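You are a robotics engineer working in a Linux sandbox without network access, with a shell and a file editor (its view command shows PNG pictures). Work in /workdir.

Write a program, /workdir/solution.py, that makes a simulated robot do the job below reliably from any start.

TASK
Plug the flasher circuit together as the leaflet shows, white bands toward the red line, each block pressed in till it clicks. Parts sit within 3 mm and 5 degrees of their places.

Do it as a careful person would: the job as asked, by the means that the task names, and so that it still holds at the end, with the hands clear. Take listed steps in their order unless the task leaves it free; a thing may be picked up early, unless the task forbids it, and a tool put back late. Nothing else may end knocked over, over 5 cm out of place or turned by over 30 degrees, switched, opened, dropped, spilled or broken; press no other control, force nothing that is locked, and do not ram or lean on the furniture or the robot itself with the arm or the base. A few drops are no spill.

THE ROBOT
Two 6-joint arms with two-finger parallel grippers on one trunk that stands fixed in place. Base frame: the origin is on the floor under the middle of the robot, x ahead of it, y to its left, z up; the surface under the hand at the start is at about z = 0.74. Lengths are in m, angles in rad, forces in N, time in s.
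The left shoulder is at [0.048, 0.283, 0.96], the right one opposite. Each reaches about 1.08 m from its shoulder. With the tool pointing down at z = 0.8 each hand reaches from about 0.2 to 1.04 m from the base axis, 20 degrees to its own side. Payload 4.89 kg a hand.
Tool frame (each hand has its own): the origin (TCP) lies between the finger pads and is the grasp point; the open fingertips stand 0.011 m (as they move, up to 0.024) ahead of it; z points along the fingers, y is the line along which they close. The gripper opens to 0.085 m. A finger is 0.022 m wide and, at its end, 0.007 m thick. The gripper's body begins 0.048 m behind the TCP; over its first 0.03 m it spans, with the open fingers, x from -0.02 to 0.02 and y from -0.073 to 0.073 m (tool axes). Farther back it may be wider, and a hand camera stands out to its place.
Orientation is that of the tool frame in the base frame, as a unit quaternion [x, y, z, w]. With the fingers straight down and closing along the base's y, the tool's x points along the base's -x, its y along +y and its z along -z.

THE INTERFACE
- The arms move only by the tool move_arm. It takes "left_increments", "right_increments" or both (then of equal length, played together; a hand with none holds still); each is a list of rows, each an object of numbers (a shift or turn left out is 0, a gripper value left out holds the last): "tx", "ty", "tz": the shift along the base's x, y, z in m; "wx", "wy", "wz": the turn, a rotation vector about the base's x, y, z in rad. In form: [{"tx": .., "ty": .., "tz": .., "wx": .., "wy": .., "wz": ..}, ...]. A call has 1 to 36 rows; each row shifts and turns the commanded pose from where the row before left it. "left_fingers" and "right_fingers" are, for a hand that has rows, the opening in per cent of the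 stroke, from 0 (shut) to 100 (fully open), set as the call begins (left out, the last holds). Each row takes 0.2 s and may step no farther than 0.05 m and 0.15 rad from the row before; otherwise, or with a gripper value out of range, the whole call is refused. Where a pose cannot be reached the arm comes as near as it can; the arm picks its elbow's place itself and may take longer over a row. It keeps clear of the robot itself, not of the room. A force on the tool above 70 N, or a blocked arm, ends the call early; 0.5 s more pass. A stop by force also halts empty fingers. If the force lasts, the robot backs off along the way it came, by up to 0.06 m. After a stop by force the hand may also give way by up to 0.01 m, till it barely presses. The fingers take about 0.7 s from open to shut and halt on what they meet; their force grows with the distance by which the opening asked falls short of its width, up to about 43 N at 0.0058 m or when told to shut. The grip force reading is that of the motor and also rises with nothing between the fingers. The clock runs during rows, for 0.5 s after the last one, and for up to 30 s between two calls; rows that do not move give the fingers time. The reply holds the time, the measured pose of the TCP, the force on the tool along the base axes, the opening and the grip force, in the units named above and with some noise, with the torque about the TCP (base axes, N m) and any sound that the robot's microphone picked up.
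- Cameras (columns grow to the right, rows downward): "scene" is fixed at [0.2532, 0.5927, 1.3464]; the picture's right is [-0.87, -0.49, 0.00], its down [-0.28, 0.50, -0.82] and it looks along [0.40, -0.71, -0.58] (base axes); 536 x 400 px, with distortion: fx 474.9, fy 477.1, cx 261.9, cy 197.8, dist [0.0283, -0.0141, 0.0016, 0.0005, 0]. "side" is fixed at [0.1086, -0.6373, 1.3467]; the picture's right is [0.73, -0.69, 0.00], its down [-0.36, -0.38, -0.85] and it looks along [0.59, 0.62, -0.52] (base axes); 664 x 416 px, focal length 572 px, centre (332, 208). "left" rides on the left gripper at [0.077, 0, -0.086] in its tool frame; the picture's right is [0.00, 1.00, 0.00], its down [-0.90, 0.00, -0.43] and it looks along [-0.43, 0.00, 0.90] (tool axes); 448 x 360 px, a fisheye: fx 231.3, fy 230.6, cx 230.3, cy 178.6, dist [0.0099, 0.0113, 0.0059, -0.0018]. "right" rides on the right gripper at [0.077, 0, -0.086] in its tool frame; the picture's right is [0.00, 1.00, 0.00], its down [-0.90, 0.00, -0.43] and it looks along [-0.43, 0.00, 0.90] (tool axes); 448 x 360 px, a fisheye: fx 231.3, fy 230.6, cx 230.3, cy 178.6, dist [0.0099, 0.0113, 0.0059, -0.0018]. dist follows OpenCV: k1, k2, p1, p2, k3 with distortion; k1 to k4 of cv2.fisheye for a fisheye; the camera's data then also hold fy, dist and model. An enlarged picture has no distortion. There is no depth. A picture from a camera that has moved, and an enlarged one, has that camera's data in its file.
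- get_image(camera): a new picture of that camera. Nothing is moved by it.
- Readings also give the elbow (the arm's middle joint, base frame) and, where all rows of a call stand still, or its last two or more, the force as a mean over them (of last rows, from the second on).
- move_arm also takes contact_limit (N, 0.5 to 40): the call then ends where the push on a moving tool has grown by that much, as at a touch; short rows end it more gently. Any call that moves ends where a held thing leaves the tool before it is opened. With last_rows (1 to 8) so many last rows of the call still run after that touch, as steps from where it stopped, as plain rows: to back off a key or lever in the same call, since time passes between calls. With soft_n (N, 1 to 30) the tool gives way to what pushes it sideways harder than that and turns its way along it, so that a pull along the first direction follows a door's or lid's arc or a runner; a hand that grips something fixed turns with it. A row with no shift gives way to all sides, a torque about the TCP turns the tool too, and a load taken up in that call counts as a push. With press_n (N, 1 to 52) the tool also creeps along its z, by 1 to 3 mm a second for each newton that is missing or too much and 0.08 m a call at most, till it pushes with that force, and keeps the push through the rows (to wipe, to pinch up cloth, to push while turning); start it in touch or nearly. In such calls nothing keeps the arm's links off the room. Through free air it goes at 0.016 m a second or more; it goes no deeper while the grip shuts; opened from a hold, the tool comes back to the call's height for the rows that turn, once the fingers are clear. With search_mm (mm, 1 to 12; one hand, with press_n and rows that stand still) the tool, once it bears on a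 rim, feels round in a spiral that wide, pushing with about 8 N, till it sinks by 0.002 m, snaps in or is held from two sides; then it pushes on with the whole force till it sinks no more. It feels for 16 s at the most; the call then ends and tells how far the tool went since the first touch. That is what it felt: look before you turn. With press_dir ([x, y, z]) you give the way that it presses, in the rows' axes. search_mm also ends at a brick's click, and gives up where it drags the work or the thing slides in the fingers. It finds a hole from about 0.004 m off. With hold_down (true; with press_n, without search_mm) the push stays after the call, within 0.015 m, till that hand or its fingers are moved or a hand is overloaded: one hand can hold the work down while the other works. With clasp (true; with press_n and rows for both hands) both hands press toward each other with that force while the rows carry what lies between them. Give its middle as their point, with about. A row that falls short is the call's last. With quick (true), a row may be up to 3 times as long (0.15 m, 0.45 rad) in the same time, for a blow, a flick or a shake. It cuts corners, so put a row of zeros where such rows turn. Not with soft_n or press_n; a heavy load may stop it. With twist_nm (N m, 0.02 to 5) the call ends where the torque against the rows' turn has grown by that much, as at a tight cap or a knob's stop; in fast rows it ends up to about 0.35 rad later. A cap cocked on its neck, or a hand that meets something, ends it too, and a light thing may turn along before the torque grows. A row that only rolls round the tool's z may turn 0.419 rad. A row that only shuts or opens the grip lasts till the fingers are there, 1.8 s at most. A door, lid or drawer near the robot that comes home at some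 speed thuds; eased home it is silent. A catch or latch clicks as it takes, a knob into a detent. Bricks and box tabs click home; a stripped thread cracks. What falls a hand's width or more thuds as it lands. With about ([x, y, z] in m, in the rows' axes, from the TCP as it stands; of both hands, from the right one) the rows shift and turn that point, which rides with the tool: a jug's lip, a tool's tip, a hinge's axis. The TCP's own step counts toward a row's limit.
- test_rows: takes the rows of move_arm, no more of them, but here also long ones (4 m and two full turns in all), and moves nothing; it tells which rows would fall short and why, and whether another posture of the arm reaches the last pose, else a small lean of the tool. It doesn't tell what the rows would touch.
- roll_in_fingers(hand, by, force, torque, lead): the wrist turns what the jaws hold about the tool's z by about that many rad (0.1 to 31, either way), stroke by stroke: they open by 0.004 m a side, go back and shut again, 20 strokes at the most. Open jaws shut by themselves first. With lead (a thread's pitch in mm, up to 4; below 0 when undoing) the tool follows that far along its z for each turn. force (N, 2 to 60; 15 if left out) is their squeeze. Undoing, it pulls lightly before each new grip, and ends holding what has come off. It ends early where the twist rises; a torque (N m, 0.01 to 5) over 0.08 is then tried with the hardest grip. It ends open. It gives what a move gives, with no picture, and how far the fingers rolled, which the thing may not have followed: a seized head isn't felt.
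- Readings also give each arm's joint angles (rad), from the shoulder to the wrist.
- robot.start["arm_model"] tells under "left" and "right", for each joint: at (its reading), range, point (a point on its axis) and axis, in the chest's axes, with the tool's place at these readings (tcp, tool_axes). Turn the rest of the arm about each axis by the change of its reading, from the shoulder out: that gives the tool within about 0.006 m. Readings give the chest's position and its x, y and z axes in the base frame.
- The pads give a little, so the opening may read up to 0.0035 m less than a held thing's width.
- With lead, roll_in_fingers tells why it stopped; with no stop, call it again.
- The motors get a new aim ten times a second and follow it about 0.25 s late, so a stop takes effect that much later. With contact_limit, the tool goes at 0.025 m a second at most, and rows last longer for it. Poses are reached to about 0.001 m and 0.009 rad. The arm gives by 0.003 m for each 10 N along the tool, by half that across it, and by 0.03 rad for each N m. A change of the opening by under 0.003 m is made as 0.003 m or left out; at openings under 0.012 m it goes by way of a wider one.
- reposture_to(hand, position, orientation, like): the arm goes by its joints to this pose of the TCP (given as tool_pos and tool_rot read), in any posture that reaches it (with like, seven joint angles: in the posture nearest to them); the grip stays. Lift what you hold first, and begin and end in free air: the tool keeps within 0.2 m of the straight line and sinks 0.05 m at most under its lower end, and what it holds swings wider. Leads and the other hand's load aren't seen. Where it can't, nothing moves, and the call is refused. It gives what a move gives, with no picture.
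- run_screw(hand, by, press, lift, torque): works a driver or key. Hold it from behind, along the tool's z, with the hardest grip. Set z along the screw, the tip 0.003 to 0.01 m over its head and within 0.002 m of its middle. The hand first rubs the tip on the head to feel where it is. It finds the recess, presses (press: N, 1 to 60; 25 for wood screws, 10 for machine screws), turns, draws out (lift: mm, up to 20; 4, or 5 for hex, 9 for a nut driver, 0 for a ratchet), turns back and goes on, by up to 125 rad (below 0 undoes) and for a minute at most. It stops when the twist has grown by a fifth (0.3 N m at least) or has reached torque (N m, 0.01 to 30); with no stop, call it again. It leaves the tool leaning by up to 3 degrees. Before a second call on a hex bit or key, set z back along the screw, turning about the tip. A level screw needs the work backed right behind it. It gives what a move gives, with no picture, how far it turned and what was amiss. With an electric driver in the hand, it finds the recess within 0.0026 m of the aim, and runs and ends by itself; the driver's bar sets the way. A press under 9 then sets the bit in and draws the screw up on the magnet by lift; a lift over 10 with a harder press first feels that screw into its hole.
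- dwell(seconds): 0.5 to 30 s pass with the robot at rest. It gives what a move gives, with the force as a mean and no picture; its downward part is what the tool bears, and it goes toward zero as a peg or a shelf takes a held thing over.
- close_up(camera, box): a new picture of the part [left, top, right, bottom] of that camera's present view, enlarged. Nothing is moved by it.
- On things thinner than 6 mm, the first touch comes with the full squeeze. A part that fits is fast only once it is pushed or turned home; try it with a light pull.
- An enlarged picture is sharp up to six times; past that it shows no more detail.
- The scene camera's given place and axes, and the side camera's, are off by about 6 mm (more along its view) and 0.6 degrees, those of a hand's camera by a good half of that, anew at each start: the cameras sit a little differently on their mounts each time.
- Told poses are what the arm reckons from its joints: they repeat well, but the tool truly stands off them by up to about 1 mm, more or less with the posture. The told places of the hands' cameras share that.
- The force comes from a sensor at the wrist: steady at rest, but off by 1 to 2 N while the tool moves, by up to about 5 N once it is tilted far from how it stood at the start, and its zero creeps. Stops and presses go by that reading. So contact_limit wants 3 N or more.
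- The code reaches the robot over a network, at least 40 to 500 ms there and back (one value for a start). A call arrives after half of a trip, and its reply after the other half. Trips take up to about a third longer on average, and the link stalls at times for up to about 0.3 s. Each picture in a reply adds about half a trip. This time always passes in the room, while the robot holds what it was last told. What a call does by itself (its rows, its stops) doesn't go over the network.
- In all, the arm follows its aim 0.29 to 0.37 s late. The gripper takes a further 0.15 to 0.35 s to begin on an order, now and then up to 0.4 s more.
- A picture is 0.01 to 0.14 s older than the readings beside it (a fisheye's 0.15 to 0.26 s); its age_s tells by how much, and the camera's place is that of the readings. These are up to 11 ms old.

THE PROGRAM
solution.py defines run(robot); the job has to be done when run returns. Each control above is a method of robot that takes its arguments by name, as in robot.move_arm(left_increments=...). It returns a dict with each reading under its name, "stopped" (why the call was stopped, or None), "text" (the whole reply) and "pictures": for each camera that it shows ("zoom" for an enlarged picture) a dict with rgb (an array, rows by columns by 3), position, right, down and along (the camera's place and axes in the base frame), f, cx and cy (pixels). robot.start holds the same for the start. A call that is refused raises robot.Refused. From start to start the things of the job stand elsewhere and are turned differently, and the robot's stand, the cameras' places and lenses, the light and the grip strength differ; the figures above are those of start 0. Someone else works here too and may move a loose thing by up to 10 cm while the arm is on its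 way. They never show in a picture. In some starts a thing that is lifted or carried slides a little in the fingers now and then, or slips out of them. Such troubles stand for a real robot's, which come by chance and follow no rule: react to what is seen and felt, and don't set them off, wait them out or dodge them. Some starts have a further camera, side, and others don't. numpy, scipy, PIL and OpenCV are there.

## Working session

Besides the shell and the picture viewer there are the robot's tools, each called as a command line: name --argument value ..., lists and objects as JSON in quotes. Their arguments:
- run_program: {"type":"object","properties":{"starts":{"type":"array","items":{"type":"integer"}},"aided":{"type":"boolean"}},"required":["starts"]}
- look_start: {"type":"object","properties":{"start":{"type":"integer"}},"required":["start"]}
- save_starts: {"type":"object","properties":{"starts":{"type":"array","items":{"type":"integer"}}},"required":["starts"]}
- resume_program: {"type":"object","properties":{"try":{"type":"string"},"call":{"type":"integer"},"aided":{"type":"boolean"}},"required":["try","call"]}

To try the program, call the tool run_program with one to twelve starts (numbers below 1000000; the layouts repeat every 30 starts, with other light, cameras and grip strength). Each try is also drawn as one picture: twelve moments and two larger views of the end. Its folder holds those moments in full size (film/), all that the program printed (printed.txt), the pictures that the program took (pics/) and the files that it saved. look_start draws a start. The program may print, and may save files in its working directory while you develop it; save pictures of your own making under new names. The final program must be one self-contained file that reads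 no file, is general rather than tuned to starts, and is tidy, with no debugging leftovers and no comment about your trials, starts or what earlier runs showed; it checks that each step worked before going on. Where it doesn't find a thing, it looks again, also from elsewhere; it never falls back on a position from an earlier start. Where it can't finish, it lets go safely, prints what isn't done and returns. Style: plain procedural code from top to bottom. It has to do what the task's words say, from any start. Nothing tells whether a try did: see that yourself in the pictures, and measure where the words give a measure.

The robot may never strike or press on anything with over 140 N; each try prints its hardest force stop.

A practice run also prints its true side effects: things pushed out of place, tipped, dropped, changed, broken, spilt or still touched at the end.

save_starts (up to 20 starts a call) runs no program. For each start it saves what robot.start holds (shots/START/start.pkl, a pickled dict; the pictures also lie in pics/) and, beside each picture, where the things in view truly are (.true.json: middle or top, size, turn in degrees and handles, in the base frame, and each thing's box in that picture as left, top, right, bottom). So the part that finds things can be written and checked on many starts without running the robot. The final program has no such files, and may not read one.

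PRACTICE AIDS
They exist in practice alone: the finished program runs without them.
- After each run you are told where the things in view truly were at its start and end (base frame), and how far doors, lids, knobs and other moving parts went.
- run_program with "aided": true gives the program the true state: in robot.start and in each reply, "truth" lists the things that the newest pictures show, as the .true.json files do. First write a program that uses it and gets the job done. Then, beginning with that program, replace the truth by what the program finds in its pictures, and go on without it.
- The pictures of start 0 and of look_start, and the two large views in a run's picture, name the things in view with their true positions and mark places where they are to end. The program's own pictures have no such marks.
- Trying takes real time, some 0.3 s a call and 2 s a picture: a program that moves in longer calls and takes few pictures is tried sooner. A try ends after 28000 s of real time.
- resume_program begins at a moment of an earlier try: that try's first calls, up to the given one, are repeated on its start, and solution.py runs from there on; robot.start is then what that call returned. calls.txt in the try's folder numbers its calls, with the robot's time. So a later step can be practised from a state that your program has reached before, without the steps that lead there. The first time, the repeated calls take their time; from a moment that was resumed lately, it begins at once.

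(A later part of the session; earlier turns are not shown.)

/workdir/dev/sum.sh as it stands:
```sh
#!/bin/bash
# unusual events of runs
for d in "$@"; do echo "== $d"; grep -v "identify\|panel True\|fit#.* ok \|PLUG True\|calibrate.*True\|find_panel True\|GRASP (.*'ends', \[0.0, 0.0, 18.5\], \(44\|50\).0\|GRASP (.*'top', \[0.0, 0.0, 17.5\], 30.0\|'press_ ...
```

run_program --starts '[43,51,45,50,47,35,56,53,37,39,41,49]'

```text
start 43: the program ran to its end; ended at 326 s after 155 calls; force stops 0; side effects: none; picture: runs/014_start43/film.png
truly, at the start (base frame, m): plug-in panel middle [0.617, 0.06, 0.759], turned -90.0 degrees; blue resistor block middle [0.689, 0.246, 0.749], turned -115.0 degrees; capacitor block middle [0.823, 0.309, 0.749], turned 84.0 degrees; lamp block middle [0.578, 0.399, 0.749], turned -5.0 degrees; transistor block middle [0.681, 0.34, 0.749], turned -87.0 degrees; yellow resistor block middle [0.728, 0.31, 0.749], turned 177.0 degrees; yellow resistor block middle [0.443, -0.085, 0.749], turned -139.0 degrees; transistor block middle [0.52, -0.278, 0.749], turned -98.0 degrees; lamp block middle [0.474, -0.2, 0.749], turned 12.0 degrees; capacitor block middle [0.741, -0.223, 0.749], turned 121.0 degrees; blue resistor block middle [0.692, -0.125, 0.749], turned 112.0 degrees; purple resistor block middle [0.562, -0.232, 0.765], turned -90.0 degrees; block holder middle [0.597, -0.18, 0.748], turned -90.0 degrees; purple resistor block middle [0.632, 0.3, 0.765], turned -90.0 degrees; block holder middle [0.597, 0.3, 0.748], turned -90.0 degrees; leaflet middle [0.86, 0.055, 0.873], turned -87.0 degrees
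truly, at the end (base frame, m): plug-in panel middle [0.617, 0.06, 0.759], turned -90.0 degrees; blue resistor block middle [0.689, 0.246, 0.749], turned -115.0 degrees; capacitor block middle [0.823, 0.309, 0.749], turned 84.0 degrees; lamp block middle [0.578, 0.399, 0.749], turned -5.0 degrees; transistor block middle [0.681, 0.34, 0.749], turned -87.0 degrees; yellow resistor block middle [0.728, 0.31, 0.749], turned 177.0 degrees; yellow resistor block middle [0.443, -0.085, 0.749], turned -139.0 degrees; transistor block middle [0.52, -0.278, 0.749], turned -98.0 degrees; lamp block middle [0.474, -0.2, 0.749], turned 12.0 degrees; capacitor block middle [0.741, -0.223, 0.749], turned 121.0 degrees; blue resistor block middle [0.677, 0.09, 0.773], turned -90.0 degrees; solder spool middle [0.607, -0.565, 0.755], turned -90.0 degrees; stepper motor box middle [0.527, -0.655, 0.764], turned -86.0 degrees; yellow test lead middle [0.505, 0.635, 0.743]; yellow banana plug middle [0.6, 0.609, 0.746], turned -90.0 degrees; purple resistor block middle [0.632, 0.3, 0.765], turned -90.0 degrees
Not plugged in: R3, R1, R4, D1, D2, C1, C2, T1, T2
real 532 cpu 77 calls 155 {'get_image': 57, 'move_arm': 236, 'close_up': 87}

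start 51: the program ran to its end; ended at 997 s after 542 calls; force stops 0; side effects: none; picture: runs/014_start51/film.png
truly, at the start (base frame, m): plug-in panel middle [0.775, 0.053, 0.759], turned -90.0 degrees; blue resistor block middle [0.622, 0.172, 0.749], turned 78.0 degrees; capacitor block middle [0.613, 0.316, 0.749], turned 25.0 degrees; lamp block middle [0.628, 0.246, 0.749], turned -71.0 degrees; transistor block middle [0.874, 0.248, 0.749], turned -98.0 degrees; yellow resistor block middle [0.62, 0.367, 0.749], turned -148.0 degrees; yellow resistor block middle [0.611, -0.13, 0.749], turned 179.0 degrees; transistor block middle [0.931, -0.272, 0.749], turned -101.0 degrees; lamp block middle [0.879, -0.197, 0.749], turned 153.0 degrees; capacitor block middle [0.632, -0.231, 0.749], turned 153.0 degrees; blue resistor block middle [0.765, -0.297, 0.749], turned -23.0 degrees; purple resistor block middle [0.782, 0.3, 0.765], turned -90.0 degrees; block holder middle [0.747, 0.3, 0.748], turned -90.0 degrees; purple resistor block middle [0.712, -0.232, 0.765], turned -90.0 degrees; block holder middle [0.747, -0.18, 0.748], turned -90.0 degrees; yellow banana plug middle [0.75, 0.609, 0.746], turned -90.0 degrees
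truly, at the end (base frame, m): plug-in panel middle [0.773, 0.051, 0.759], turned -90.0 degrees; blue resistor block middle [0.832, 0.021, 0.773], turned 90.0 degrees; capacitor block middle [0.752, -0.006, 0.774], turned 89.0 degrees; lamp block middle [0.786, -0.039, 0.775], turned -90.0 degrees; transistor block middle [0.714, -0.038, 0.773], turned -90.0 degrees; yellow resistor block middle [0.832, -0.039, 0.773], turned 90.0 degrees; yellow resistor block middle [0.833, 0.141, 0.773], turned -91.0 degrees; transistor block middle [0.715, 0.142, 0.773], turned -91.0 degrees; lamp block middle [0.787, 0.141, 0.775], turned -91.0 degrees; capacitor block middle [0.753, 0.11, 0.774], turned -90.0 degrees; blue resistor block middle [0.833, 0.081, 0.773], turned -91.0 degrees; stepper motor box middle [0.677, -0.655, 0.764], turned -86.0 degrees; solder spool middle [0.757, -0.565, 0.755], turned -90.0 degrees; block holder middle [0.747, 0.3, 0.748], turned -90.0 degrees; purple resistor block middle [0.712, -0.232, 0.765], turned -90.0 degrees; purple resistor block middle [0.782, 0.3, 0.765], turned -90.0 degrees
All blocks are plugged in.
real 1448 cpu 92 calls 542 {'get_image': 75, 'move_arm': 1052, 'close_up': 142}

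start 45: the program ran to its end; ended at 1122 s after 586 calls; force stops 0; side effects: none; picture: runs/014_start45/film.png
truly, at the start (base frame, m): plug-in panel middle [0.73, -0.081, 0.759], turned -93.0 degrees; blue resistor block middle [0.558, 0.286, 0.749], turned 39.0 degrees; capacitor block middle [0.831, 0.32, 0.749], turned 1.0 degrees; lamp block middle [0.56, 0.134, 0.749], turned 10.0 degrees; transistor block middle [0.894, 0.181, 0.749], turned 5.0 degrees; yellow resistor block middle [0.653, 0.284, 0.749], turned -163.0 degrees; yellow resistor block middle [0.732, -0.441, 0.749], turned 9.0 degrees; transistor block middle [0.816, -0.338, 0.749], turned -35.0 degrees; lamp block middle [0.581, -0.296, 0.749], turned -53.0 degrees; capacitor block middle [0.816, -0.265, 0.749], turned 68.0 degrees; blue resistor block middle [0.548, -0.121, 0.749], turned 164.0 degrees; block holder middle [0.697, 0.15, 0.748], turned -90.0 degrees; purple resistor block middle [0.732, 0.15, 0.765], turned -90.0 degrees; purple resistor block middle [0.662, -0.382, 0.765], turned -90.0 degrees; block holder middle [0.697, -0.33, 0.748], turned -90.0 degrees; yellow test lead middle [0.605, 0.485, 0.743]
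truly, at the end (base frame, m): plug-in panel middle [0.73, -0.081, 0.759], turned -93.0 degrees; blue resistor block middle [0.792, -0.054, 0.773], turned 87.0 degrees; capacitor block middle [0.707, -0.138, 0.774], turned 87.0 degrees; lamp block middle [0.739, -0.172, 0.775], turned -93.0 degrees; transistor block middle [0.667, -0.168, 0.773], turned -93.0 degrees; yellow resistor block middle [0.785, -0.174, 0.773], turned 87.0 degrees; yellow resistor block middle [0.795, 0.005, 0.773], turned -93.0 degrees; transistor block middle [0.677, 0.012, 0.773], turned -93.0 degrees; lamp block middle [0.749, 0.008, 0.775], turned -93.0 degrees; capacitor block middle [0.713, -0.022, 0.774], turned -93.0 degrees; blue resistor block middle [0.788, -0.114, 0.773], turned -93.0 degrees; yellow test lead middle [0.605, 0.485, 0.743]; purple resistor block middle [0.662, -0.382, 0.765], turned -90.0 degrees; yellow banana plug middle [0.7, 0.459, 0.746], turned -90.0 degrees; yellow banana plug middle [0.7, 0.511, 0.746], turned -90.0 degrees; block holder middle [0.697, -0.33, 0.748], turned -90.0 degrees
All blocks are plugged in.
real 1623 cpu 103 calls 586 {'get_image': 83, 'move_arm': 1194, 'close_up': 154}

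start 50: the program ran to its end; ended at 969 s after 549 calls; force stops 0; side effects: none; picture: runs/014_start50/film.png
truly, at the start (base frame, m): plug-in panel middle [0.678, -0.045, 0.759], turned -92.0 degrees; blue resistor block middle [0.523, 0.088, 0.749], turned 66.0 degrees; capacitor block middle [0.536, 0.212, 0.749], turned -67.0 degrees; lamp block middle [0.589, 0.344, 0.749], turned -75.0 degrees; transistor block middle [0.677, 0.329, 0.749], turned -144.0 degrees; yellow resistor block middle [0.789, 0.232, 0.749], turned 109.0 degrees; yellow resistor block middle [0.516, 0.014, 0.749], turned 64.0 degrees; transistor block middle [0.86, -0.293, 0.749], turned -114.0 degrees; lamp block middle [0.538, -0.326, 0.749], turned 133.0 degrees; capacitor block middle [0.708, -0.387, 0.749], turned 133.0 degrees; blue resistor block middle [0.532, -0.256, 0.749], turned -163.0 degrees; purple resistor block middle [0.682, 0.2, 0.765], turned -90.0 degrees; block holder middle [0.647, 0.2, 0.748], turned -90.0 degrees; purple resistor block middle [0.612, -0.332, 0.765], turned -90.0 degrees; block holder middle [0.647, -0.28, 0.748], turned -90.0 degrees; yellow banana plug middle [0.65, 0.509, 0.746], turned -90.0 degrees
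truly, at the end (base frame, m): plug-in panel middle [0.678, -0.045, 0.759], turned -92.0 degrees; blue resistor block middle [0.737, -0.077, 0.773], turned 88.0 degrees; capacitor block middle [0.656, -0.103, 0.774], turned 88.0 degrees; lamp block middle [0.689, -0.136, 0.775], turned -92.0 degrees; transistor block middle [0.617, -0.133, 0.773], turned -92.0 degrees; yellow resistor block middle [0.735, -0.137, 0.773], turned 88.0 degrees; yellow resistor block middle [0.741, 0.042, 0.773], turned 88.0 degrees; transistor block middle [0.623, 0.047, 0.773], turned -92.0 degrees; lamp block middle [0.695, 0.044, 0.775], turned -92.0 degrees; capacitor block middle [0.66, 0.013, 0.774], turned -92.0 degrees; blue resistor block middle [0.739, -0.017, 0.773], turned -92.0 degrees; yellow test lead middle [0.554, 0.535, 0.743]; yellow banana plug middle [0.65, 0.509, 0.746], turned -90.0 degrees; purple resistor block middle [0.612, -0.332, 0.765], turned -90.0 degrees; yellow banana plug middle [0.65, 0.561, 0.746], turned -90.0 degrees; solder spool middle [0.657, -0.665, 0.755], turned -90.0 degrees
All blocks are plugged in.
real 1440 cpu 96 calls 549 {'get_image': 78, 'move_arm': 1028, 'close_up': 143}

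start 47: the program ran to its end; ended at 26 s after 18 calls; force stops 0; side effects: none; picture: runs/014_start47/film.png
truly, at the start (base frame, m): plug-in panel middle [0.667, -0.04, 0.759], turned -90.0 degrees; blue resistor block middle [0.771, 0.165, 0.749], turned -21.0 degrees; capacitor block middle [0.717, 0.323, 0.749], turned -114.0 degrees; lamp block middle [0.845, 0.282, 0.749], turned -171.0 degrees; transistor block middle [0.501, 0.107, 0.749], turned 163.0 degrees; yellow resistor block middle [0.519, 0.28, 0.749], turned 55.0 degrees; yellow resistor block middle [0.521, -0.261, 0.749], turned 137.0 degrees; transistor block middle [0.6, -0.404, 0.749], turned 94.0 degrees; lamp block middle [0.763, -0.312, 0.749], turned -126.0 degrees; capacitor block middle [0.774, -0.377, 0.749], turned -175.0 degrees; blue resistor block middle [0.491, -0.127, 0.749], turned -63.0 degrees; purple resistor block middle [0.682, 0.2, 0.765], turned -90.0 degrees; block holder middle [0.647, 0.2, 0.748], turned -90.0 degrees; purple resistor block middle [0.612, -0.332, 0.765], turned -90.0 degrees; block holder middle [0.647, -0.28, 0.748], turned -90.0 degrees; yellow banana plug middle [0.65, 0.509, 0.746], turned -90.0 degrees
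truly, at the end (base frame, m): plug-in panel middle [0.667, -0.04, 0.759], turned -90.0 degrees; blue resistor block middle [0.771, 0.165, 0.749], turned -21.0 degrees; capacitor block middle [0.717, 0.323, 0.749], turned -114.0 degrees; lamp block middle [0.845, 0.282, 0.749], turned -171.0 degrees; transistor block middle [0.501, 0.107, 0.749], turned 163.0 degrees; yellow resistor block middle [0.519, 0.28, 0.749], turned 55.0 degrees; yellow resistor block middle [0.521, -0.261, 0.749], turned 137.0 degrees; transistor block middle [0.6, -0.404, 0.749], turned 94.0 degrees; lamp block middle [0.763, -0.312, 0.749], turned -126.0 degrees; capacitor block middle [0.774, -0.377, 0.749], turned -175.0 degrees; blue resistor block middle [0.491, -0.127, 0.749], turned -63.0 degrees; purple resistor block middle [0.682, 0.2, 0.765], turned -90.0 degrees; leaflet middle [0.912, -0.091, 0.873], turned -91.0 degrees; block holder middle [0.647, 0.2, 0.748], turned -90.0 degrees; purple resistor block middle [0.612, -0.332, 0.765], turned -90.0 degrees; block holder middle [0.647, -0.28, 0.748], turned -90.0 degrees
Nothing is plugged in: the panel was not found.
real 36 cpu 2 calls 18 {'get_image': 5, 'move_arm': 20, 'close_up': 10}

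start 35: the program ran to its end; ended at 1004 s after 553 calls; force stops 0; side effects: none; picture: runs/014_start35/film.png
truly, at the start (base frame, m): plug-in panel middle [0.667, -0.04, 0.759], turned -90.0 degrees; blue resistor block middle [0.517, 0.128, 0.749], turned -73.0 degrees; capacitor block middle [0.535, 0.27, 0.749], turned 14.0 degrees; lamp block middle [0.508, 0.045, 0.749], turned 16.0 degrees; transistor block middle [0.564, 0.348, 0.749], turned 88.0 degrees; yellow resistor block middle [0.493, -0.033, 0.749], turned -75.0 degrees; yellow resistor block middle [0.503, -0.214, 0.749], turned 180.0 degrees; transistor block middle [0.572, -0.413, 0.749], turned 88.0 degrees; lamp block middle [0.699, -0.378, 0.749], turned 30.0 degrees; capacitor block middle [0.51, -0.293, 0.749], turned 145.0 degrees; blue resistor block middle [0.846, -0.334, 0.749], turned -159.0 degrees; purple resistor block middle [0.612, -0.332, 0.765], turned -90.0 degrees; block holder middle [0.647, -0.28, 0.748], turned -90.0 degrees; purple resistor block middle [0.682, 0.2, 0.765], turned -90.0 degrees; block holder middle [0.647, 0.2, 0.748], turned -90.0 degrees; leaflet middle [0.917, -0.065, 0.873], turned -91.0 degrees
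truly, at the end (base frame, m): plug-in panel middle [0.666, -0.039, 0.759], turned -89.0 degrees; blue resistor block middle [0.726, -0.069, 0.773], turned 90.0 degrees; capacitor block middle [0.646, -0.098, 0.774], turned 91.0 degrees; lamp block middle [0.681, -0.129, 0.775], turned -89.0 degrees; transistor block middle [0.609, -0.13, 0.773], turned -89.0 degrees; yellow resistor block middle [0.727, -0.129, 0.773], turned -90.0 degrees; yellow resistor block middle [0.725, 0.051, 0.773], turned -90.0 degrees; transistor block middle [0.607, 0.05, 0.773], turned -90.0 degrees; lamp block middle [0.679, 0.051, 0.775], turned -90.0 degrees; capacitor block middle [0.645, 0.018, 0.774], turned 91.0 degrees; blue resistor block middle [0.725, -0.009, 0.773], turned -90.0 degrees; yellow test lead middle [0.554, 0.535, 0.743]; yellow banana plug middle [0.65, 0.509, 0.746], turned -90.0 degrees; purple resistor block middle [0.612, -0.332, 0.765], turned -90.0 degrees; yellow banana plug middle [0.65, 0.561, 0.746], turned -90.0 degrees; solder spool middle [0.657, -0.665, 0.755], turned -90.0 degrees
All blocks are plugged in.
real 1474 cpu 104 calls 553 {'get_image': 73, 'move_arm': 1070, 'close_up': 139}

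start 56: the program ran to its end; ended at 997 s after 575 calls; force stops 9, the hardest at 76 N; side effects: none; picture: runs/014_start56/film.png
truly, at the start (base frame, m): plug-in panel middle [0.627, 0.02, 0.759], turned -90.0 degrees; blue resistor block middle [0.715, 0.209, 0.749], turned -146.0 degrees; capacitor block middle [0.454, 0.0, 0.749], turned -6.0 degrees; lamp block middle [0.566, 0.382, 0.749], turned -39.0 degrees; transistor block middle [0.721, 0.378, 0.749], turned 173.0 degrees; yellow resistor block middle [0.481, 0.227, 0.749], turned 177.0 degrees; yellow resistor block middle [0.448, 0.107, 0.749], turned -31.0 degrees; transistor block middle [0.715, -0.163, 0.749], turned 26.0 degrees; lamp block middle [0.456, -0.319, 0.749], turned -151.0 degrees; capacitor block middle [0.811, -0.32, 0.749], turned -34.0 degrees; blue resistor block middle [0.753, -0.234, 0.749], turned 37.0 degrees; purple resistor block middle [0.562, -0.282, 0.765], turned -90.0 degrees; purple resistor block middle [0.632, 0.25, 0.765], turned -90.0 degrees; block holder middle [0.597, 0.25, 0.748], turned -90.0 degrees; block holder middle [0.597, -0.23, 0.748], turned -90.0 degrees; leaflet middle [0.869, 0.048, 0.873], turned -88.0 degrees
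truly, at the end (base frame, m): plug-in panel middle [0.626, 0.02, 0.759], turned -90.0 degrees; blue resistor block middle [0.686, -0.01, 0.773], turned 90.0 degrees; capacitor block middle [0.606, 0.078, 0.774], turned -90.0 degrees; lamp block middle [0.64, -0.07, 0.775], turned -90.0 degrees; transistor block middle [0.721, 0.378, 0.749], turned 173.0 degrees; yellow resistor block middle [0.686, -0.07, 0.773], turned 90.0 degrees; yellow resistor block middle [0.686, 0.11, 0.773], turned 90.0 degrees; transistor block middle [0.715, -0.163, 0.749], turned 26.0 degrees; lamp block middle [0.64, 0.11, 0.775], turned -90.0 degrees; capacitor block middle [0.868, -0.257, 0.749], turned -34.0 degrees; blue resistor block middle [0.686, 0.05, 0.773], turned -90.0 degrees; yellow test lead middle [0.505, 0.585, 0.743]; yellow banana plug middle [0.6, 0.559, 0.746], turned -90.0 degrees; solder spool middle [0.607, -0.615, 0.755], turned -90.0 degrees; yellow banana plug middle [0.6, 0.611, 0.746], turned -90.0 degrees; purple resistor block middle [0.562, -0.282, 0.765], turned -90.0 degrees
Not plugged in: C2, T1, T2
real 1393 cpu 107 calls 575 {'get_image': 82, 'move_arm': 998, 'close_up': 118}

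start 53: the program ran to its end; ended at 927 s after 541 calls; force stops 0; side effects: none; picture: runs/014_start53/film.png
truly, at the start (base frame, m): plug-in panel middle [0.673, -0.047, 0.759], turned -89.0 degrees; blue resistor block middle [0.501, 0.112, 0.749], turned -119.0 degrees; capacitor block middle [0.733, 0.317, 0.749], turned 106.0 degrees; lamp block middle [0.748, 0.125, 0.749], turned -98.0 degrees; transistor block middle [0.505, 0.267, 0.749], turned 100.0 degrees; yellow resistor block middle [0.795, 0.229, 0.749], turned -100.0 degrees; yellow resistor block middle [0.526, -0.297, 0.749], turned -79.0 degrees; transistor block middle [0.513, -0.223, 0.749], turned 61.0 degrees; lamp block middle [0.834, -0.342, 0.749], turned 168.0 degrees; capacitor block middle [0.766, -0.226, 0.749], turned -8.0 degrees; blue resistor block middle [0.555, -0.216, 0.749], turned 176.0 degrees; purple resistor block middle [0.612, -0.332, 0.765], turned -90.0 degrees; block holder middle [0.647, -0.28, 0.748], turned -90.0 degrees; leaflet middle [0.905, -0.073, 0.873], turned -90.0 degrees; purple resistor block middle [0.682, 0.2, 0.765], turned -90.0 degrees; block holder middle [0.647, 0.2, 0.748], turned -90.0 degrees
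truly, at the end (base frame, m): plug-in panel middle [0.672, -0.048, 0.759], turned -89.0 degrees; blue resistor block middle [0.733, -0.076, 0.773], turned 92.0 degrees; capacitor block middle [0.654, -0.106, 0.774], turned -88.0 degrees; lamp block middle [0.688, -0.137, 0.775], turned -89.0 degrees; transistor block middle [0.616, -0.139, 0.773], turned -89.0 degrees; yellow resistor block middle [0.734, -0.136, 0.773], turned 92.0 degrees; yellow resistor block middle [0.73, 0.044, 0.773], turned -88.0 degrees; transistor block middle [0.612, 0.041, 0.773], turned -89.0 degrees; lamp block middle [0.684, 0.042, 0.775], turned -89.0 degrees; capacitor block middle [0.651, 0.01, 0.774], turned 92.0 degrees; blue resistor block middle [0.732, -0.016, 0.773], turned -89.0 degrees; yellow test lead middle [0.554, 0.535, 0.743]; purple resistor block middle [0.612, -0.332, 0.765], turned -90.0 degrees; solder spool middle [0.657, -0.665, 0.755], turned -90.0 degrees; block holder middle [0.647, -0.28, 0.748], turned -90.0 degrees; stepper motor box middle [0.577, -0.755, 0.764], turned -86.0 degrees
All blocks are plugged in.
real 1368 cpu 89 calls 541 {'get_image': 70, 'move_arm': 995, 'close_up': 126}

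start 37: the program ran to its end; ended at 1142 s after 585 calls; force stops 1, the hardest at 70 N; side effects: none; picture: runs/014_start37/film.png
truly, at the start (base frame, m): plug-in panel middle [0.568, -0.009, 0.759], turned -10.0 degrees; blue resistor block middle [0.468, 0.221, 0.749], turned -11.0 degrees; capacitor block middle [0.473, 0.161, 0.749], turned -68.0 degrees; lamp block middle [0.508, 0.411, 0.749], turned 23.0 degrees; transistor block middle [0.721, 0.176, 0.749], turned -32.0 degrees; yellow resistor block middle [0.662, 0.388, 0.749], turned 137.0 degrees; yellow resistor block middle [0.729, -0.17, 0.749], turned -4.0 degrees; transistor block middle [0.714, -0.304, 0.749], turned 47.0 degrees; lamp block middle [0.681, -0.223, 0.749], turned 102.0 degrees; capacitor block middle [0.493, -0.253, 0.749], turned 84.0 degrees; blue resistor block middle [0.784, -0.276, 0.749], turned 114.0 degrees; purple resistor block middle [0.562, -0.282, 0.765], turned -90.0 degrees; purple resistor block middle [0.632, 0.25, 0.765], turned -90.0 degrees; block holder middle [0.597, 0.25, 0.748], turned -90.0 degrees; block holder middle [0.597, -0.23, 0.748], turned -90.0 degrees; solder spool middle [0.607, -0.615, 0.755], turned -90.0 degrees
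truly, at the end (base frame, m): plug-in panel middle [0.568, -0.009, 0.759], turned -10.0 degrees; blue resistor block middle [0.608, 0.044, 0.773], turned 170.0 degrees; capacitor block middle [0.621, -0.039, 0.774], turned -10.0 degrees; lamp block middle [0.659, -0.011, 0.775], turned -10.0 degrees; transistor block middle [0.646, -0.082, 0.773], turned -10.0 degrees; yellow resistor block middle [0.667, 0.034, 0.773], turned 170.0 degrees; yellow resistor block middle [0.49, 0.066, 0.773], turned -10.0 degrees; transistor block middle [0.469, -0.05, 0.773], turned -10.0 degrees; lamp block middle [0.482, 0.021, 0.775], turned -10.0 degrees; capacitor block middle [0.507, -0.019, 0.774], turned 170.0 degrees; blue resistor block middle [0.549, 0.055, 0.773], turned -10.0 degrees; yellow test lead middle [0.504, 0.585, 0.743]; yellow banana plug middle [0.6, 0.559, 0.746], turned -90.0 degrees; solder spool middle [0.607, -0.615, 0.755], turned -90.0 degrees; yellow banana plug middle [0.6, 0.611, 0.746], turned -90.0 degrees; purple resistor block middle [0.562, -0.282, 0.765], turned -90.0 degrees
All blocks are plugged in.
real 1613 cpu 98 calls 585 {'get_image': 93, 'move_arm': 1192, 'close_up': 146}

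start 39: the program ran to its end; ended at 1055 s after 526 calls; force stops 0; side effects: none; picture: runs/014_start39/film.png
truly, at the start (base frame, m): plug-in panel middle [0.682, -0.048, 0.759], turned -89.0 degrees; blue resistor block middle [0.8, 0.22, 0.749], turned 141.0 degrees; capacitor block middle [0.514, -0.103, 0.749], turned -107.0 degrees; lamp block middle [0.566, 0.284, 0.768], turned 148.0 degrees; transistor block middle [0.606, 0.342, 0.749], turned -47.0 degrees; yellow resistor block middle [0.531, 0.013, 0.749], turned -103.0 degrees; yellow resistor block middle [0.763, -0.363, 0.749], turned -128.0 degrees; transistor block middle [0.547, -0.314, 0.749], turned -141.0 degrees; lamp block middle [0.682, -0.228, 0.768], turned -90.0 degrees; capacitor block middle [0.502, -0.207, 0.749], turned -150.0 degrees; blue resistor block middle [0.76, -0.288, 0.749], turned -112.0 degrees; purple resistor block middle [0.612, -0.332, 0.765], turned -90.0 degrees; purple resistor block middle [0.662, 0.21, 0.765], turned -90.0 degrees; block holder middle [0.627, 0.21, 0.748], turned -90.0 degrees; block holder middle [0.647, -0.28, 0.748], turned -90.0 degrees; solder spool middle [0.657, -0.665, 0.755], turned -90.0 degrees
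truly, at the end (base frame, m): plug-in panel middle [0.679, -0.048, 0.759], turned -88.0 degrees; blue resistor block middle [0.74, -0.076, 0.773], turned 92.0 degrees; capacitor block middle [0.661, -0.107, 0.774], turned 92.0 degrees; lamp block middle [0.69, 0.042, 0.775], turned -87.0 degrees; transistor block middle [0.625, -0.141, 0.773], turned -87.0 degrees; yellow resistor block middle [0.743, -0.136, 0.773], turned 93.0 degrees; yellow resistor block middle [0.736, 0.044, 0.773], turned -88.0 degrees; transistor block middle [0.618, 0.039, 0.773], turned -88.0 degrees; lamp block middle [0.697, -0.138, 0.775], turned -88.0 degrees; capacitor block middle [0.657, 0.009, 0.774], turned 92.0 degrees; blue resistor block middle [0.738, -0.016, 0.773], turned -87.0 degrees; yellow test lead middle [0.555, 0.535, 0.743]; yellow banana plug middle [0.65, 0.509, 0.746], turned -90.0 degrees; purple resistor block middle [0.612, -0.332, 0.765], turned -90.0 degrees; yellow banana plug middle [0.65, 0.561, 0.746], turned -90.0 degrees; solder spool middle [0.657, -0.665, 0.755], turned -90.0 degrees
All blocks are plugged in.
real 1496 cpu 101 calls 526 {'get_image': 92, 'move_arm': 1067, 'close_up': 155}

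start 41: the program ran to its end; ended at 1042 s after 546 calls; force stops 0; side effects: none; picture: runs/014_start41/film.png
truly, at the start (base frame, m): plug-in panel middle [0.607, 0.018, 0.759], turned 6.0 degrees; blue resistor block middle [0.481, 0.276, 0.749], turned -64.0 degrees; capacitor block middle [0.654, 0.35, 0.749], turned 178.0 degrees; lamp block middle [0.519, 0.388, 0.749], turned 49.0 degrees; transistor block middle [0.682, 0.426, 0.749], turned 42.0 degrees; yellow resistor block middle [0.777, 0.3, 0.749], turned 86.0 degrees; yellow resistor block middle [0.48, -0.314, 0.749], turned 128.0 degrees; transistor block middle [0.48, -0.244, 0.749], turned -32.0 degrees; lamp block middle [0.705, -0.327, 0.749], turned -16.0 degrees; capacitor block middle [0.465, -0.146, 0.749], turned -145.0 degrees; blue resistor block middle [0.763, -0.271, 0.749], turned 159.0 degrees; purple resistor block middle [0.632, 0.25, 0.765], turned -90.0 degrees; purple resistor block middle [0.562, -0.282, 0.765], turned -90.0 degrees; block holder middle [0.597, 0.25, 0.748], turned -90.0 degrees; block holder middle [0.597, -0.23, 0.748], turned -90.0 degrees; yellow banana plug middle [0.6, 0.559, 0.746], turned -90.0 degrees
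truly, at the end (base frame, m): plug-in panel middle [0.606, 0.018, 0.759], turned 6.0 degrees; blue resistor block middle [0.57, 0.074, 0.773], turned 6.0 degrees; capacitor block middle [0.551, -0.008, 0.774], turned 6.0 degrees; lamp block middle [0.515, 0.022, 0.775], turned 6.0 degrees; transistor block middle [0.523, -0.05, 0.773], turned 6.0 degrees; yellow resistor block middle [0.51, 0.068, 0.773], turned 6.0 degrees; yellow resistor block middle [0.689, 0.087, 0.773], turned -174.0 degrees; transistor block middle [0.702, -0.03, 0.773], turned 7.0 degrees; lamp block middle [0.694, 0.041, 0.775], turned 6.0 degrees; capacitor block middle [0.666, 0.004, 0.774], turned -173.0 degrees; blue resistor block middle [0.63, 0.081, 0.773], turned -174.0 degrees; yellow test lead middle [0.505, 0.585, 0.743]; yellow banana plug middle [0.6, 0.559, 0.746], turned -90.0 degrees; solder spool middle [0.607, -0.615, 0.755], turned -90.0 degrees; purple resistor block middle [0.562, -0.282, 0.765], turned -90.0 degrees; stepper motor box middle [0.527, -0.705, 0.764], turned -86.0 degrees
All blocks are plugged in.
real 1501 cpu 103 calls 546 {'get_image': 79, 'move_arm': 1084, 'close_up': 149}

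start 49: the program ran to its end; ended at 273 s after 157 calls; force stops 0; side effects: none; picture: runs/014_start49/film.png
truly, at the start (base frame, m): plug-in panel middle [0.625, 0.071, 0.759], turned -93.0 degrees; blue resistor block middle [0.586, 0.424, 0.749], turned -167.0 degrees; capacitor block middle [0.798, 0.365, 0.749], turned 34.0 degrees; lamp block middle [0.707, 0.264, 0.749], turned -108.0 degrees; transistor block middle [0.458, 0.436, 0.749], turned 82.0 degrees; yellow resistor block middle [0.632, 0.248, 0.765], turned -90.0 degrees; yellow resistor block middle [0.696, -0.271, 0.749], turned 25.0 degrees; transistor block middle [0.669, -0.128, 0.749], turned -20.0 degrees; lamp block middle [0.611, -0.28, 0.749], turned 41.0 degrees; capacitor block middle [0.529, -0.281, 0.749], turned -106.0 degrees; blue resistor block middle [0.474, -0.114, 0.749], turned -37.0 degrees; purple resistor block middle [0.632, 0.3, 0.765], turned -90.0 degrees; block holder middle [0.597, 0.3, 0.748], turned -90.0 degrees; purple resistor block middle [0.518, -0.22, 0.765], turned -96.0 degrees; block holder middle [0.558, -0.172, 0.748], turned -96.0 degrees; yellow banana plug middle [0.6, 0.609, 0.746], turned -90.0 degrees
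truly, at the end (base frame, m): plug-in panel middle [0.625, 0.071, 0.759], turned -93.0 degrees; blue resistor block middle [0.683, 0.037, 0.773], turned 87.0 degrees; capacitor block middle [0.798, 0.365, 0.749], turned 34.0 degrees; lamp block middle [0.707, 0.264, 0.749], turned -108.0 degrees; transistor block middle [0.458, 0.436, 0.749], turned 82.0 degrees; yellow resistor block middle [0.632, 0.248, 0.765], turned -90.0 degrees; yellow resistor block middle [0.696, -0.271, 0.749], turned 25.0 degrees; transistor block middle [0.669, -0.128, 0.749], turned -20.0 degrees; lamp block middle [0.611, -0.28, 0.749], turned 41.0 degrees; capacitor block middle [0.529, -0.281, 0.749], turned -106.0 degrees; blue resistor block middle [0.474, -0.114, 0.749], turned -37.0 degrees; solder spool middle [0.607, -0.565, 0.755], turned -90.0 degrees; stepper motor box middle [0.527, -0.655, 0.764], turned -86.0 degrees; yellow test lead middle [0.505, 0.635, 0.743]; yellow banana plug middle [0.6, 0.609, 0.746], turned -90.0 degrees; purple resistor block middle [0.632, 0.3, 0.765], turned -90.0 degrees
Not plugged in: R2, R1, R4, D1, D2, C1, C2, T1, T2
real 507 cpu 86 calls 157 {'get_image': 51, 'move_arm': 192, 'close_up': 95}
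```

```bash
cd /workdir; for s in 43 49; do echo == $s; grep "survey\|identify blue\|GRASP\|PLUG\|INSPECT\|LEAF\|TRAVEL" runs/014_start$s/trace.txt | sed -e "s/\(survey\) \[[^]]*\]/\1/" | cut -c1-150; done; cat runs/014_start47/trace.txt; W=170 dev/sum.sh runs/014_start56 | head -50
```

```text
== 43
[37 74]  fit#0 identify blue left ok [63.7, 46.51, 0.59, 0.9, 0.95] [64.0, 31.0] [690.0, 250.0, 749.0] up [-0.0, -1.0, 0.0]
[56 112]  fit#8 identify blue right NO [16.05, 26.43, 0.38, 0.76, 0.06] [16.0, 16.0] [378.0, -224.0, 764.0] up [-0.0, 0.0, 1.0]
[60 121]  fit#10 identify blue right ok [74.64, 54.6, 0.7, 0.91, 0.95] [75.0, 39.0] [693.0, -128.0, 749.0] up [-0.0, -1.0, 0.0]
[72 145] survey 2 11 ('764.0, 52.0, 740.0', 3.0)
[75 161]  fit#15 identify blue left ok [61.04, 42.24, 0.71, 1.0, 0.94] [61.0, 29.0] [690.0, 250.0, 749.0] up [-0.0, -1.0, 0.0]
[76 161] GRASP None
[79 173]  fit#16 identify blue right ok [64.84, 44.11, 0.8, 1.0, 0.95] [65.0, 30.0] [693.0, -129.0, 749.0] up [-0.0, -1.0, -0.0]
[80 173] GRASP None
[90 197]  fit#17 identify blue right ok [65.68, 43.55, 0.85, 1.0, 0.95] [66.0, 32.0] [708.0, -127.0, 749.0] up [-0.0, -1.0, -0.0]
[91 197] GRASP ('blue', 'right', 'ends', [0.0, 0.0, 18.5], 44.0)
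[130 280] PLUG True ['R2']
[133 286]  fit#25 identify blue left ok [61.33, 42.36, 0.71, 1.0, 0.95] [61.0, 29.0] [690.0, 250.0, 749.0] up [-0.0, -1.0, 0.0]
[134 286] GRASP None
[135 286]  fit#26 identify blue left ok [60.49, 41.49, 0.69, 1.0, 0.95] [60.0, 31.0] [690.0, 250.0, 749.0] up [-0.0, -1.0, 0.0]
[136 286] GRASP None
[137 286]  fit#27 identify blue left ok [60.78, 41.81, 0.7, 1.0, 0.95] [61.0, 32.0] [690.0, 250.0, 749.0] up [-0.0, -1.0, 0.0]
[138 286] GRASP None
[139 286]  fit#28 identify blue left ok [61.31, 42.27, 0.71, 1.0, 0.95] [61.0, 32.0] [690.0, 250.0, 749.0] up [-0.0, -1.0, 0.0]
[140 286] GRASP None
[141 286]  fit#29 identify blue left ok [60.34, 41.36, 0.69, 1.0, 0.95] [60.0, 31.0] [690.0, 250.0, 749.0] up [-0.0, -1.0, 0.0]
[142 286] GRASP None
[143 286]  fit#30 identify blue left ok [60.43, 41.42, 0.69, 1.0, 0.95] [60.0, 31.0] [690.0, 250.0, 749.0] up [-0.0, -1.0, 0.0]
[144 286] GRASP None
[145 286]  fit#31 identify blue left ok [60.78, 41.74, 0.7, 1.0, 0.95] [61.0, 31.0] [690.0, 250.0, 749.0] up [-0.0, -1.0, 0.0]
[146 286] GRASP None
[147 286]  fit#32 identify blue left ok [61.18, 42.13, 0.7, 1.0, 0.95] [61.0, 30.0] [690.0, 250.0, 749.0] up [-0.0, -1.0, 0.0]
[148 286] GRASP None
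[149 286]  fit#33 identify blue left ok [60.45, 41.46, 0.69, 1.0, 0.95] [60.0, 32.0] [690.0, 250.0, 749.0] up [-0.0, -1.0, 0.0]
[150 286] GRASP None
[151 286]  fit#34 identify blue left ok [60.03, 41.07, 0.69, 1.0, 0.94] [60.0, 32.0] [690.0, 250.0, 749.0] up [-0.0, -1.0, 0.0]
[152 286] GRASP None
[153 286]  fit#35 identify blue left ok [60.25, 41.31, 0.69, 1.0, 0.94] [60.0, 32.0] [690.0, 250.0, 749.0] up [-0.0, -1.0, 0.0]
[154 286] GRASP None
== 49
[36 63]  fit#1 identify blue left NO [6.74, 25.61, 0.36, 0.5, 0.12] [7.0, 7.0] [383.0, 6.0, 764.0] up [0.0, 0.0, 1.0]
[49 84]  fit#6 identify blue left ok [55.85, 38.47, 0.74, 1.0, 0.83] [56.0, 32.0] [590.0, 425.0, 749.0] up [0.0, -1.0, -0.0]
[52 88]  fit#7 identify blue left NO [-0.99, 19.4, 0.25, 0.52, -1.0] [-1.0, -1.0] [386.0, 237.0, 764.0] up [0.0, -0.0, 1.0]
[58 98]  fit#10 identify blue right NO [36.5, 25.25, 0.42, 0.61, 0.96] [36.0, 20.0] [472.0, -116.0, 749.0] up [-0.0, -1.0, 0.0]
[59 98]  fit#11 identify blue right NO [0.24, 26.1, 0.37, 0.28, 0.06] [0.0, -0.0] [382.0, -221.0, 764.0] up [0.0, 0.0, 1.0]
[75 126]  fit#17 identify blue right ok [62.14, 38.51, 0.55, 0.88, 0.95] [62.0, 38.0] [471.0, -117.0, 749.0] up [-0.0, -1.0, 0.0]
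[75 126] survey 2 12 ('761.0, 55.0, 740.0', -2.0)
[78 143]  fit#18 identify blue left ok [70.9, 47.88, 0.85, 1.0, 0.92] [71.0, 35.0] [589.0, 425.0, 748.0] up [-0.0, -1.0, 0.0]
[79 143] GRASP ('blue', 'left', 'ends', [0.0, 0.0, 18.5], 44.0)
[119 218] PLUG True ['R3']
[122 222]  fit#26 identify blue right ok [61.74, 42.53, 0.81, 1.0, 0.94] [62.0, 33.0] [471.0, -117.0, 749.0] up [-0.0, -1.0, 0.0]
[123 222] GRASP None
[124 222]  fit#27 identify blue right ok [62.03, 42.5, 0.8, 1.0, 0.95] [62.0, 33.0] [471.0, -117.0, 749.0] up [-0.0, -1.0, 0.0]
[126 222]  fit#28 identify blue right NO [-1.61, 26.41, 0.39, 0.24, 0.12] [-2.0, -4.0] [347.0, -253.0, 756.0] up [-1.0, 0.0, 0.0]
[126 222] GRASP None
[127 222]  fit#29 identify blue right ok [62.43, 42.83, 0.81, 1.0, 0.95] [62.0, 33.0] [472.0, -117.0, 749.0] up [-0.0, -1.0, 0.0]
[129 222]  fit#30 identify blue right NO [-0.23, 26.59, 0.39, 0.29, 0.11] [-0.0, -5.0] [346.0, -254.0, 756.0] up [-1.0, 0.0, -0.0]
[129 222] GRASP None
[130 222]  fit#31 identify blue right ok [62.17, 42.67, 0.81, 1.0, 0.95] [62.0, 33.0] [472.0, -117.0, 749.0] up [-0.0, -1.0, 0.0]
[131 222] GRASP None
[132 222]  fit#32 identify blue right ok [62.56, 43.1, 0.82, 1.0, 0.95] [63.0, 33.0] [471.0, -117.0, 749.0] up [-0.0, -1.0, 0.0]
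[134 222]  fit#33 identify blue right NO [-0.97, 26.38, 0.39, 0.27, 0.11] [-1.0, -3.0] [347.0, -253.0, 756.0] up [-1.0, 0.0, -0.0]
[134 222] GRASP None
[135 222]  fit#34 identify blue right ok [62.08, 42.6, 0.81, 1.0, 0.95] [62.0, 33.0] [471.0, -117.0, 749.0] up [-0.0, -1.0, 0.0]
[136 222] GRASP None
[137 222]  fit#35 identify blue right ok [61.82, 42.25, 0.8, 1.0, 0.95] [62.0, 33.0] [472.0, -117.0, 749.0] up [-0.0, -1.0, 0.0]
[139 222]  fit#36 identify blue right NO [-1.66, 26.22, 0.38, 0.25, 0.12] [-2.0, -3.0] [347.0, -253.0, 756.0] up [-1.0, 0.0, 0.0]
[139 222] GRASP None
[140 222]  fit#37 identify blue right ok [62.21, 42.7, 0.81, 1.0, 0.95] [62.0, 33.0] [471.0, -117.0, 749.0] up [-0.0, -1.0, 0.0]
[142 222]  fit#38 identify blue right NO [-1.48, 26.37, 0.39, 0.25, 0.12] [-1.0, -3.0] [347.0, -253.0, 756.0] up [-1.0, 0.0, -0.0]
[142 222] GRASP None
[143 222]  fit#39 identify blue right ok [62.35, 42.77, 0.81, 1.0, 0.95] [62.0, 34.0] [472.0, -117.0, 749.0] up [-0.0, -1.0, 0.0]
[145 222]  fit#40 identify blue right NO [0.2, 26.51, 0.39, 0.3, 0.11] [0.0, -3.0] [346.0, -254.0, 756.0] up [-1.0, 0.0, 0.0]
[145 222] GRASP None
[146 222]  fit#41 identify blue right ok [61.92, 42.41, 0.8, 1.0, 0.95] [62.0, 34.0] [472.0, -117.0, 749.0] up [-0.0, -1.0, 0.0]
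[148 222]  fit#42 identify blue right NO [-1.06, 25.99, 0.38, 0.27, 0.12] [-1.0, -3.0] [347.0, -253.0, 756.0] up [-1.0, 0.0, 0.0]
[148 222] GRASP None
[149 222]  fit#43 identify blue right ok [62.35, 42.81, 0.81, 1.0, 0.95] [62.0, 34.0] [472.0, -117.0, 749.0] up [-0.0, -1.0, 0.0]
[150 222] GRASP None
[151 222]  fit#44 identify blue right ok [62.18, 42.6, 0.81, 1.0, 0.95] [62.0, 34.0] [472.0, -117.0, 749.0] up [-0.0, -1.0, 0.0]
[153 222]  fit#45 identify blue right NO [-2.22, 25.95, 0.37, 0.28, 0.07] [-2.0, -3.0] [345.0, -257.0, 756.0] up [-1.0, -0.0, -0.0]
[153 222] GRASP None
[154 222]  fit#46 identify blue right ok [62.13, 42.73, 0.81, 1.0, 0.95] [62.0, 33.0] [471.0, -117.0, 749.0] up [-0.0, -1.0, 0.0]
[156 222]  fit#47 identify blue right NO [-2.53, 26.75, 0.38, 0.25, 0.07] [-3.0, -4.0] [345.0, -257.0, 756.0] up [-1.0, -0.0, -0.0]
[156 222] GRASP None
[6 7] find_panel True [655.6, -39.4, 764.0]
[18 26] calibrate left False [655.6, -39.4, 764.0] -89.81
== runs/014_start56
[74 112] survey 2 12 ('773.0, 44.0, 740.0', 2.0)
[112 184]   move left {'contact_limit': 8.0} [0.6886, 0.0496, 0.8026] [-0.2, 0.3, -0.5] 0.0179 heard None stopped in row 2 (left hand): the force on the tool changed by a
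[113 186]   move left {'press_n': 22.0, , 'search_mm': 4.0} [0.6883, 0.0504, 0.7924] [0.1, -1.3, -0.8] 0.0179 heard snap stopped in row 8 (left hand): it sank and bears a
[299 501]   move left {'contact_limit': 8.0} [0.6429, 0.1101, 0.8025] [0.0, -0.6, -0.7] 0.0179 heard None stopped in row 2 (left hand): the force on the tool changed by a
[300 503]   move left {'press_n': 22.0, , 'search_mm': 4.0} [0.6414, 0.1103, 0.7923] [0.9, 0.6, 0.2] 0.0179 heard snap stopped in row 8 (left hand): it sank and bears aga
[343 585]   move right {'contact_limit': 8.0} [0.6404, -0.0684, 0.8038] [0.7, -0.1, -0.4] 0.0179 heard None stopped in row 2 (right hand): the force on the tool changed b
[344 586]   move right {'press_n': 22.0, , 'search_mm': 4.0} [0.6393, -0.0702, 0.7925] [0.4, 0.3, 0.6] 0.0179 heard snap stopped in row 8 (right hand): it sank and bears 
[395 677]   move left {'contact_limit': 8.0} [0.6067, 0.0788, 0.8041] [-0.4, 0.6, 0.2] 0.0179 heard None stopped in row 2 (left hand): the force on the tool changed by as
[396 679]   move left {'press_n': 22.0, , 'search_mm': 4.0} [0.6065, 0.0799, 0.793] [-0.8, 0.7, 0.6] 0.0179 heard snap stopped in row 8 (left hand): it sank and bears aga
[411 709]  fit#82 pick_up capacitor right NO [-45.75, 0.0, 0.0, 0.0, 0.03] [-30.0, -39.0] d [2.8, 1.7, 1.9] [-0.0, -0.3, -0.0]
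[411 709] PICK_UP False [0.028, 0.0459] [[0.2, 0.0, -0.6], [0.3, 0.1, -0.4]]
[416 714] INSPECT None capacitor [810.2, -321.9, 749.1]
[425 730]   move right {} [0.8479, -0.2586, 0.872] [0.1, 0.6, 0.4] 0.0459 heard None stopped in row 7 (right hand): the force on the tool passed its limit at 70 N (the re
[425 732]   TRAVEL False right [866.3, -259.0, 812.7] [847.9, -258.6, 872.0]
[425 732] PICK_UP False [0.028, 0.0459] [[-0.2, -0.4, -0.4], [0.1, 0.6, 0.4]]
[432 742]   move right {} [0.8479, -0.2586, 0.8714] [-3.8, 1.4, 1.9] 0.0459 heard None stopped in row 7 (right hand): the force on the tool passed its limit at 70 N (the 
[432 744]   TRAVEL False right [866.6, -259.1, 812.5] [847.9, -258.6, 871.4]
[432 744] PICK_UP False [0.028, 0.0459] [[-0.5, 0.2, -1.1], [-3.8, 1.4, 1.9]]
[435 747] DRAG [-44.9, 3.2, 0.0] [0.0, 0.0, -1.0]
[440 757]   move right {'contact_limit': 8.0} [0.8667, -0.2585, 0.8665] [0.1, 0.1, 0.5] 0.0 heard None stopped in row 1 (right hand): the force on the tool changed by as 
[440 758]   TRAVEL False right [866.6, -259.1, 796.6] [866.7, -258.5, 866.5]
[448 771]   move right {'contact_limit': 8.0} [0.8549, -0.2573, 0.8637] [0.7, 0.1, -0.8] 0.0448 heard None stopped in row 1 (right hand): the force on the tool changed by
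[448 772]   TRAVEL False right [866.5, -259.1, 812.6] [854.9, -257.3, 863.7]
[448 772] PICK_UP False [0.028, 0.0448] [[0.3, 0.2, -0.2], [0.7, 0.1, -0.8]]
[454 780] DRAG [-44.9, 3.3, 0.0] [0.0, 0.0, -1.0]
[459 790]   move right {'contact_limit': 8.0} [0.866, -0.2586, 0.8666] [-0.4, -0.6, 1.6] 0.0 heard None stopped in row 1 (right hand): the force on the tool changed by as
[459 791]   TRAVEL False right [866.4, -259.4, 796.6] [866.0, -258.6, 866.6]
[466 802]   move right {} [0.8495, -0.2591, 0.8714] [-7.1, 0.4, 3.3] 0.0431 heard None stopped in row 7 (right hand): the force on the tool passed its limit at 75 N (the 
[466 804]   TRAVEL False right [866.3, -259.4, 812.6] [849.5, -259.1, 871.4]
[466 804] PICK_UP False [0.028, 0.0431] [[-0.3, 0.3, -0.9], [-7.1, 0.4, 3.3]]
[469 806] DRAG [-44.9, 3.2, 0.0] [0.0, 0.0, -1.0]
[474 816]   move right {'contact_limit': 8.0} [0.8677, -0.259, 0.8666] [1.0, 0.3, 0.7] 0.0 heard None stopped in row 1 (right hand): the force on the tool changed by as m
[474 818]   TRAVEL False right [866.5, -259.1, 796.7] [867.7, -259.0, 866.6]
[481 828]   move right {} [0.8479, -0.2585, 0.8712] [-5.1, 0.7, 2.4] 0.0448 heard None stopped in row 7 (right hand): the force on the tool passed its limit at 70 N (the 
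[481 830]   TRAVEL False right [866.4, -259.1, 812.7] [847.9, -258.5, 871.2]
[481 830] PICK_UP False [0.028, 0.0448] [[-0.6, -0.3, -0.5], [-5.1, 0.7, 2.4]]
[484 833] DRAG [-44.9, 3.3, 0.0] [0.0, 0.0, -1.0]
[489 842]   move right {'contact_limit': 8.0} [0.8673, -0.259, 0.8667] [0.3, 0.4, 0.3] 0.0 heard None stopped in row 1 (right hand): the force on the tool changed by as m
[489 844]   TRAVEL False right [866.5, -259.2, 796.6] [867.3, -259.0, 866.7]
[496 854]   move right {} [0.8485, -0.2582, 0.8707] [0.3, 0.0, -0.2] 0.0451 heard None stopped in row 7 (right hand): the force on the tool passed its limit at 70 N (the 
[496 856]   TRAVEL False right [866.4, -259.2, 812.6] [848.5, -258.2, 870.7]
[496 856] PICK_UP False [0.028, 0.0451] [[-0.7, -0.3, -0.4], [0.3, 0.0, -0.2]]
[499 859] DRAG [-44.9, 3.2, 0.0] [0.0, 0.0, -1.0]
[504 869]   move right {'contact_limit': 8.0} [0.867, -0.2584, 0.8668] [0.5, 0.4, 0.3] 0.0 heard None stopped in row 1 (right hand): the force on the tool changed by as m
[504 871]   TRAVEL False right [866.5, -259.2, 796.7] [867.0, -258.4, 866.8]
[511 881]   move right {} [0.8488, -0.2586, 0.871] [-4.2, -0.8, 1.5] 0.0448 heard None stopped in row 7 (right hand): the force on the tool passed its limit at 76 N (the 
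[511 883]   TRAVEL False right [866.4, -259.2, 812.7] [848.8, -258.6, 871.0]
[511 883] PICK_UP False [0.028, 0.0448] [[-0.5, 0.0, -1.3], [-4.2, -0.8, 1.5]]
[514 886] DRAG [-44.9, 3.3, 0.0] [0.0, 0.0, -1.0]
```

```bash
cd /workdir && grep -h "calibrate" runs/014*/trace.txt | cut -c1-90 | paste - - | cut -c1-170; grep -h DRAG runs/014_start4[39]/trace.txt | cut -d' ' -f3- | sort | uniq -c; grep -B3 -A6 "passed its limit" runs/014_start37/trace.txt | cut -c1-200; ls runs/014_start56/film
```

```text
[18 26] calibrate left True [667.2, -40.0, 764.1] -90.26	[31 51] calibrate right True [667.1, -40.0, 764.1] -89.86
[18 28] calibrate left True [568.2, -9.2, 764.3] -9.92	[31 55] calibrate right True [568.1, -9.4, 764.2] -10.04
[18 29] calibrate left True [682.0, -49.8, 764.8] -88.29	[31 57] calibrate right True [681.9, -48.7, 763.8] -88.38
[18 28] calibrate left True [606.2, 18.1, 763.8] 6.14	[31 55] calibrate right True [606.7, 17.9, 764.8] 6.26
[18 32] calibrate left True [617.3, 59.9, 763.8] -89.75	[31 62] calibrate right True [616.9, 59.9, 764.2] -89.68
[18 28] calibrate left True [729.9, -80.8, 764.3] -92.88	[31 56] calibrate right True [729.5, -80.8, 764.2] -92.92
[18 26] calibrate left False [655.6, -39.4, 764.0] -89.81	[18 29] calibrate left True [624.9, 70.9, 764.0] -93.48
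[31 55] calibrate right True [625.2, 70.2, 763.9] -93.01	[18 27] calibrate left True [677.9, -45.6, 764.0] -92.09
[31 52] calibrate right True [678.4, -45.9, 764.6] -92.12	[23 44] calibrate left True [774.8, 54.0, 765.1] -90.33
[36 70] calibrate right True [775.6, 52.4, 763.6] -89.69	[18 25] calibrate left True [673.4, -47.4, 763.8] -88.38
[31 49] calibrate right True [673.0, -47.5, 764.3] -88.24	[18 25] calibrate left True [627.3, 20.6, 764.1] -90.68
[31 49] calibrate right True [627.1, 20.3, 764.3] -90.37	
     25 DRAG False [0.0, 0.0, -1.0]
      1 DRAG [14.9, 1.8, 0.0] [0.0, 0.0, -1.0]
[133 249] INSPECT None blue [785.1, -279.9, 748.8]
[137 259]  fit#26 identify blue right ok [70.15, 47.6, 0.91, 1.0, 0.97] [70.0, 33.0] [852.0, -326.0, 749.0] up [-0.0, -1.0, -0.0]
[138 259] GRASP ('blue', 'right', 'ends', [0.0, 0.0, 18.5], 44.0)
[140 263]   move right {} [0.8497, -0.3287, 0.8815] [-0.8, 0.7, -0.8] 0.0437 heard None stopped in row 15 (right hand): the force on the tool passed its limit at 70 N (the readings are from after th
[140 267]   TRAVEL False right [851.6, -326.1, 812.4] [849.7, -328.7, 881.5]
[140 267] PICK_UP False [0.0458, 0.0437] [[0.4, 0.5, 0.5], [-0.8, 0.7, -0.8]]
[142 270]  fit#27 identify blue right ok [70.84, 49.41, 0.89, 1.0, 0.97] [71.0, 35.0] [852.0, -326.0, 749.0] up [-0.0, -1.0, -0.0]
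[143 270] GRASP ('blue', 'right', 'ends', [3.0, 0.0, 18.5], 44.0)
[146 277]   move right {'contact_limit': 8.0} [0.8502, -0.3247, 0.8724] [-2.8, 0.4, -0.8] 0.0441 heard None stopped in row 1 (right hand): the force on the tool changed by as much as was asked; the co
[146 279]   TRAVEL False right [852.9, -328.8, 812.4] [850.2, -324.7, 872.4]
00_0s.png
01_43s.png
02_82s.png
03_124s.png
04_183s.png
05_257s.png
06_320s.png
07_442s.png
08_614s.png
09_758s.png
10_888s.png
11_997s.png
```

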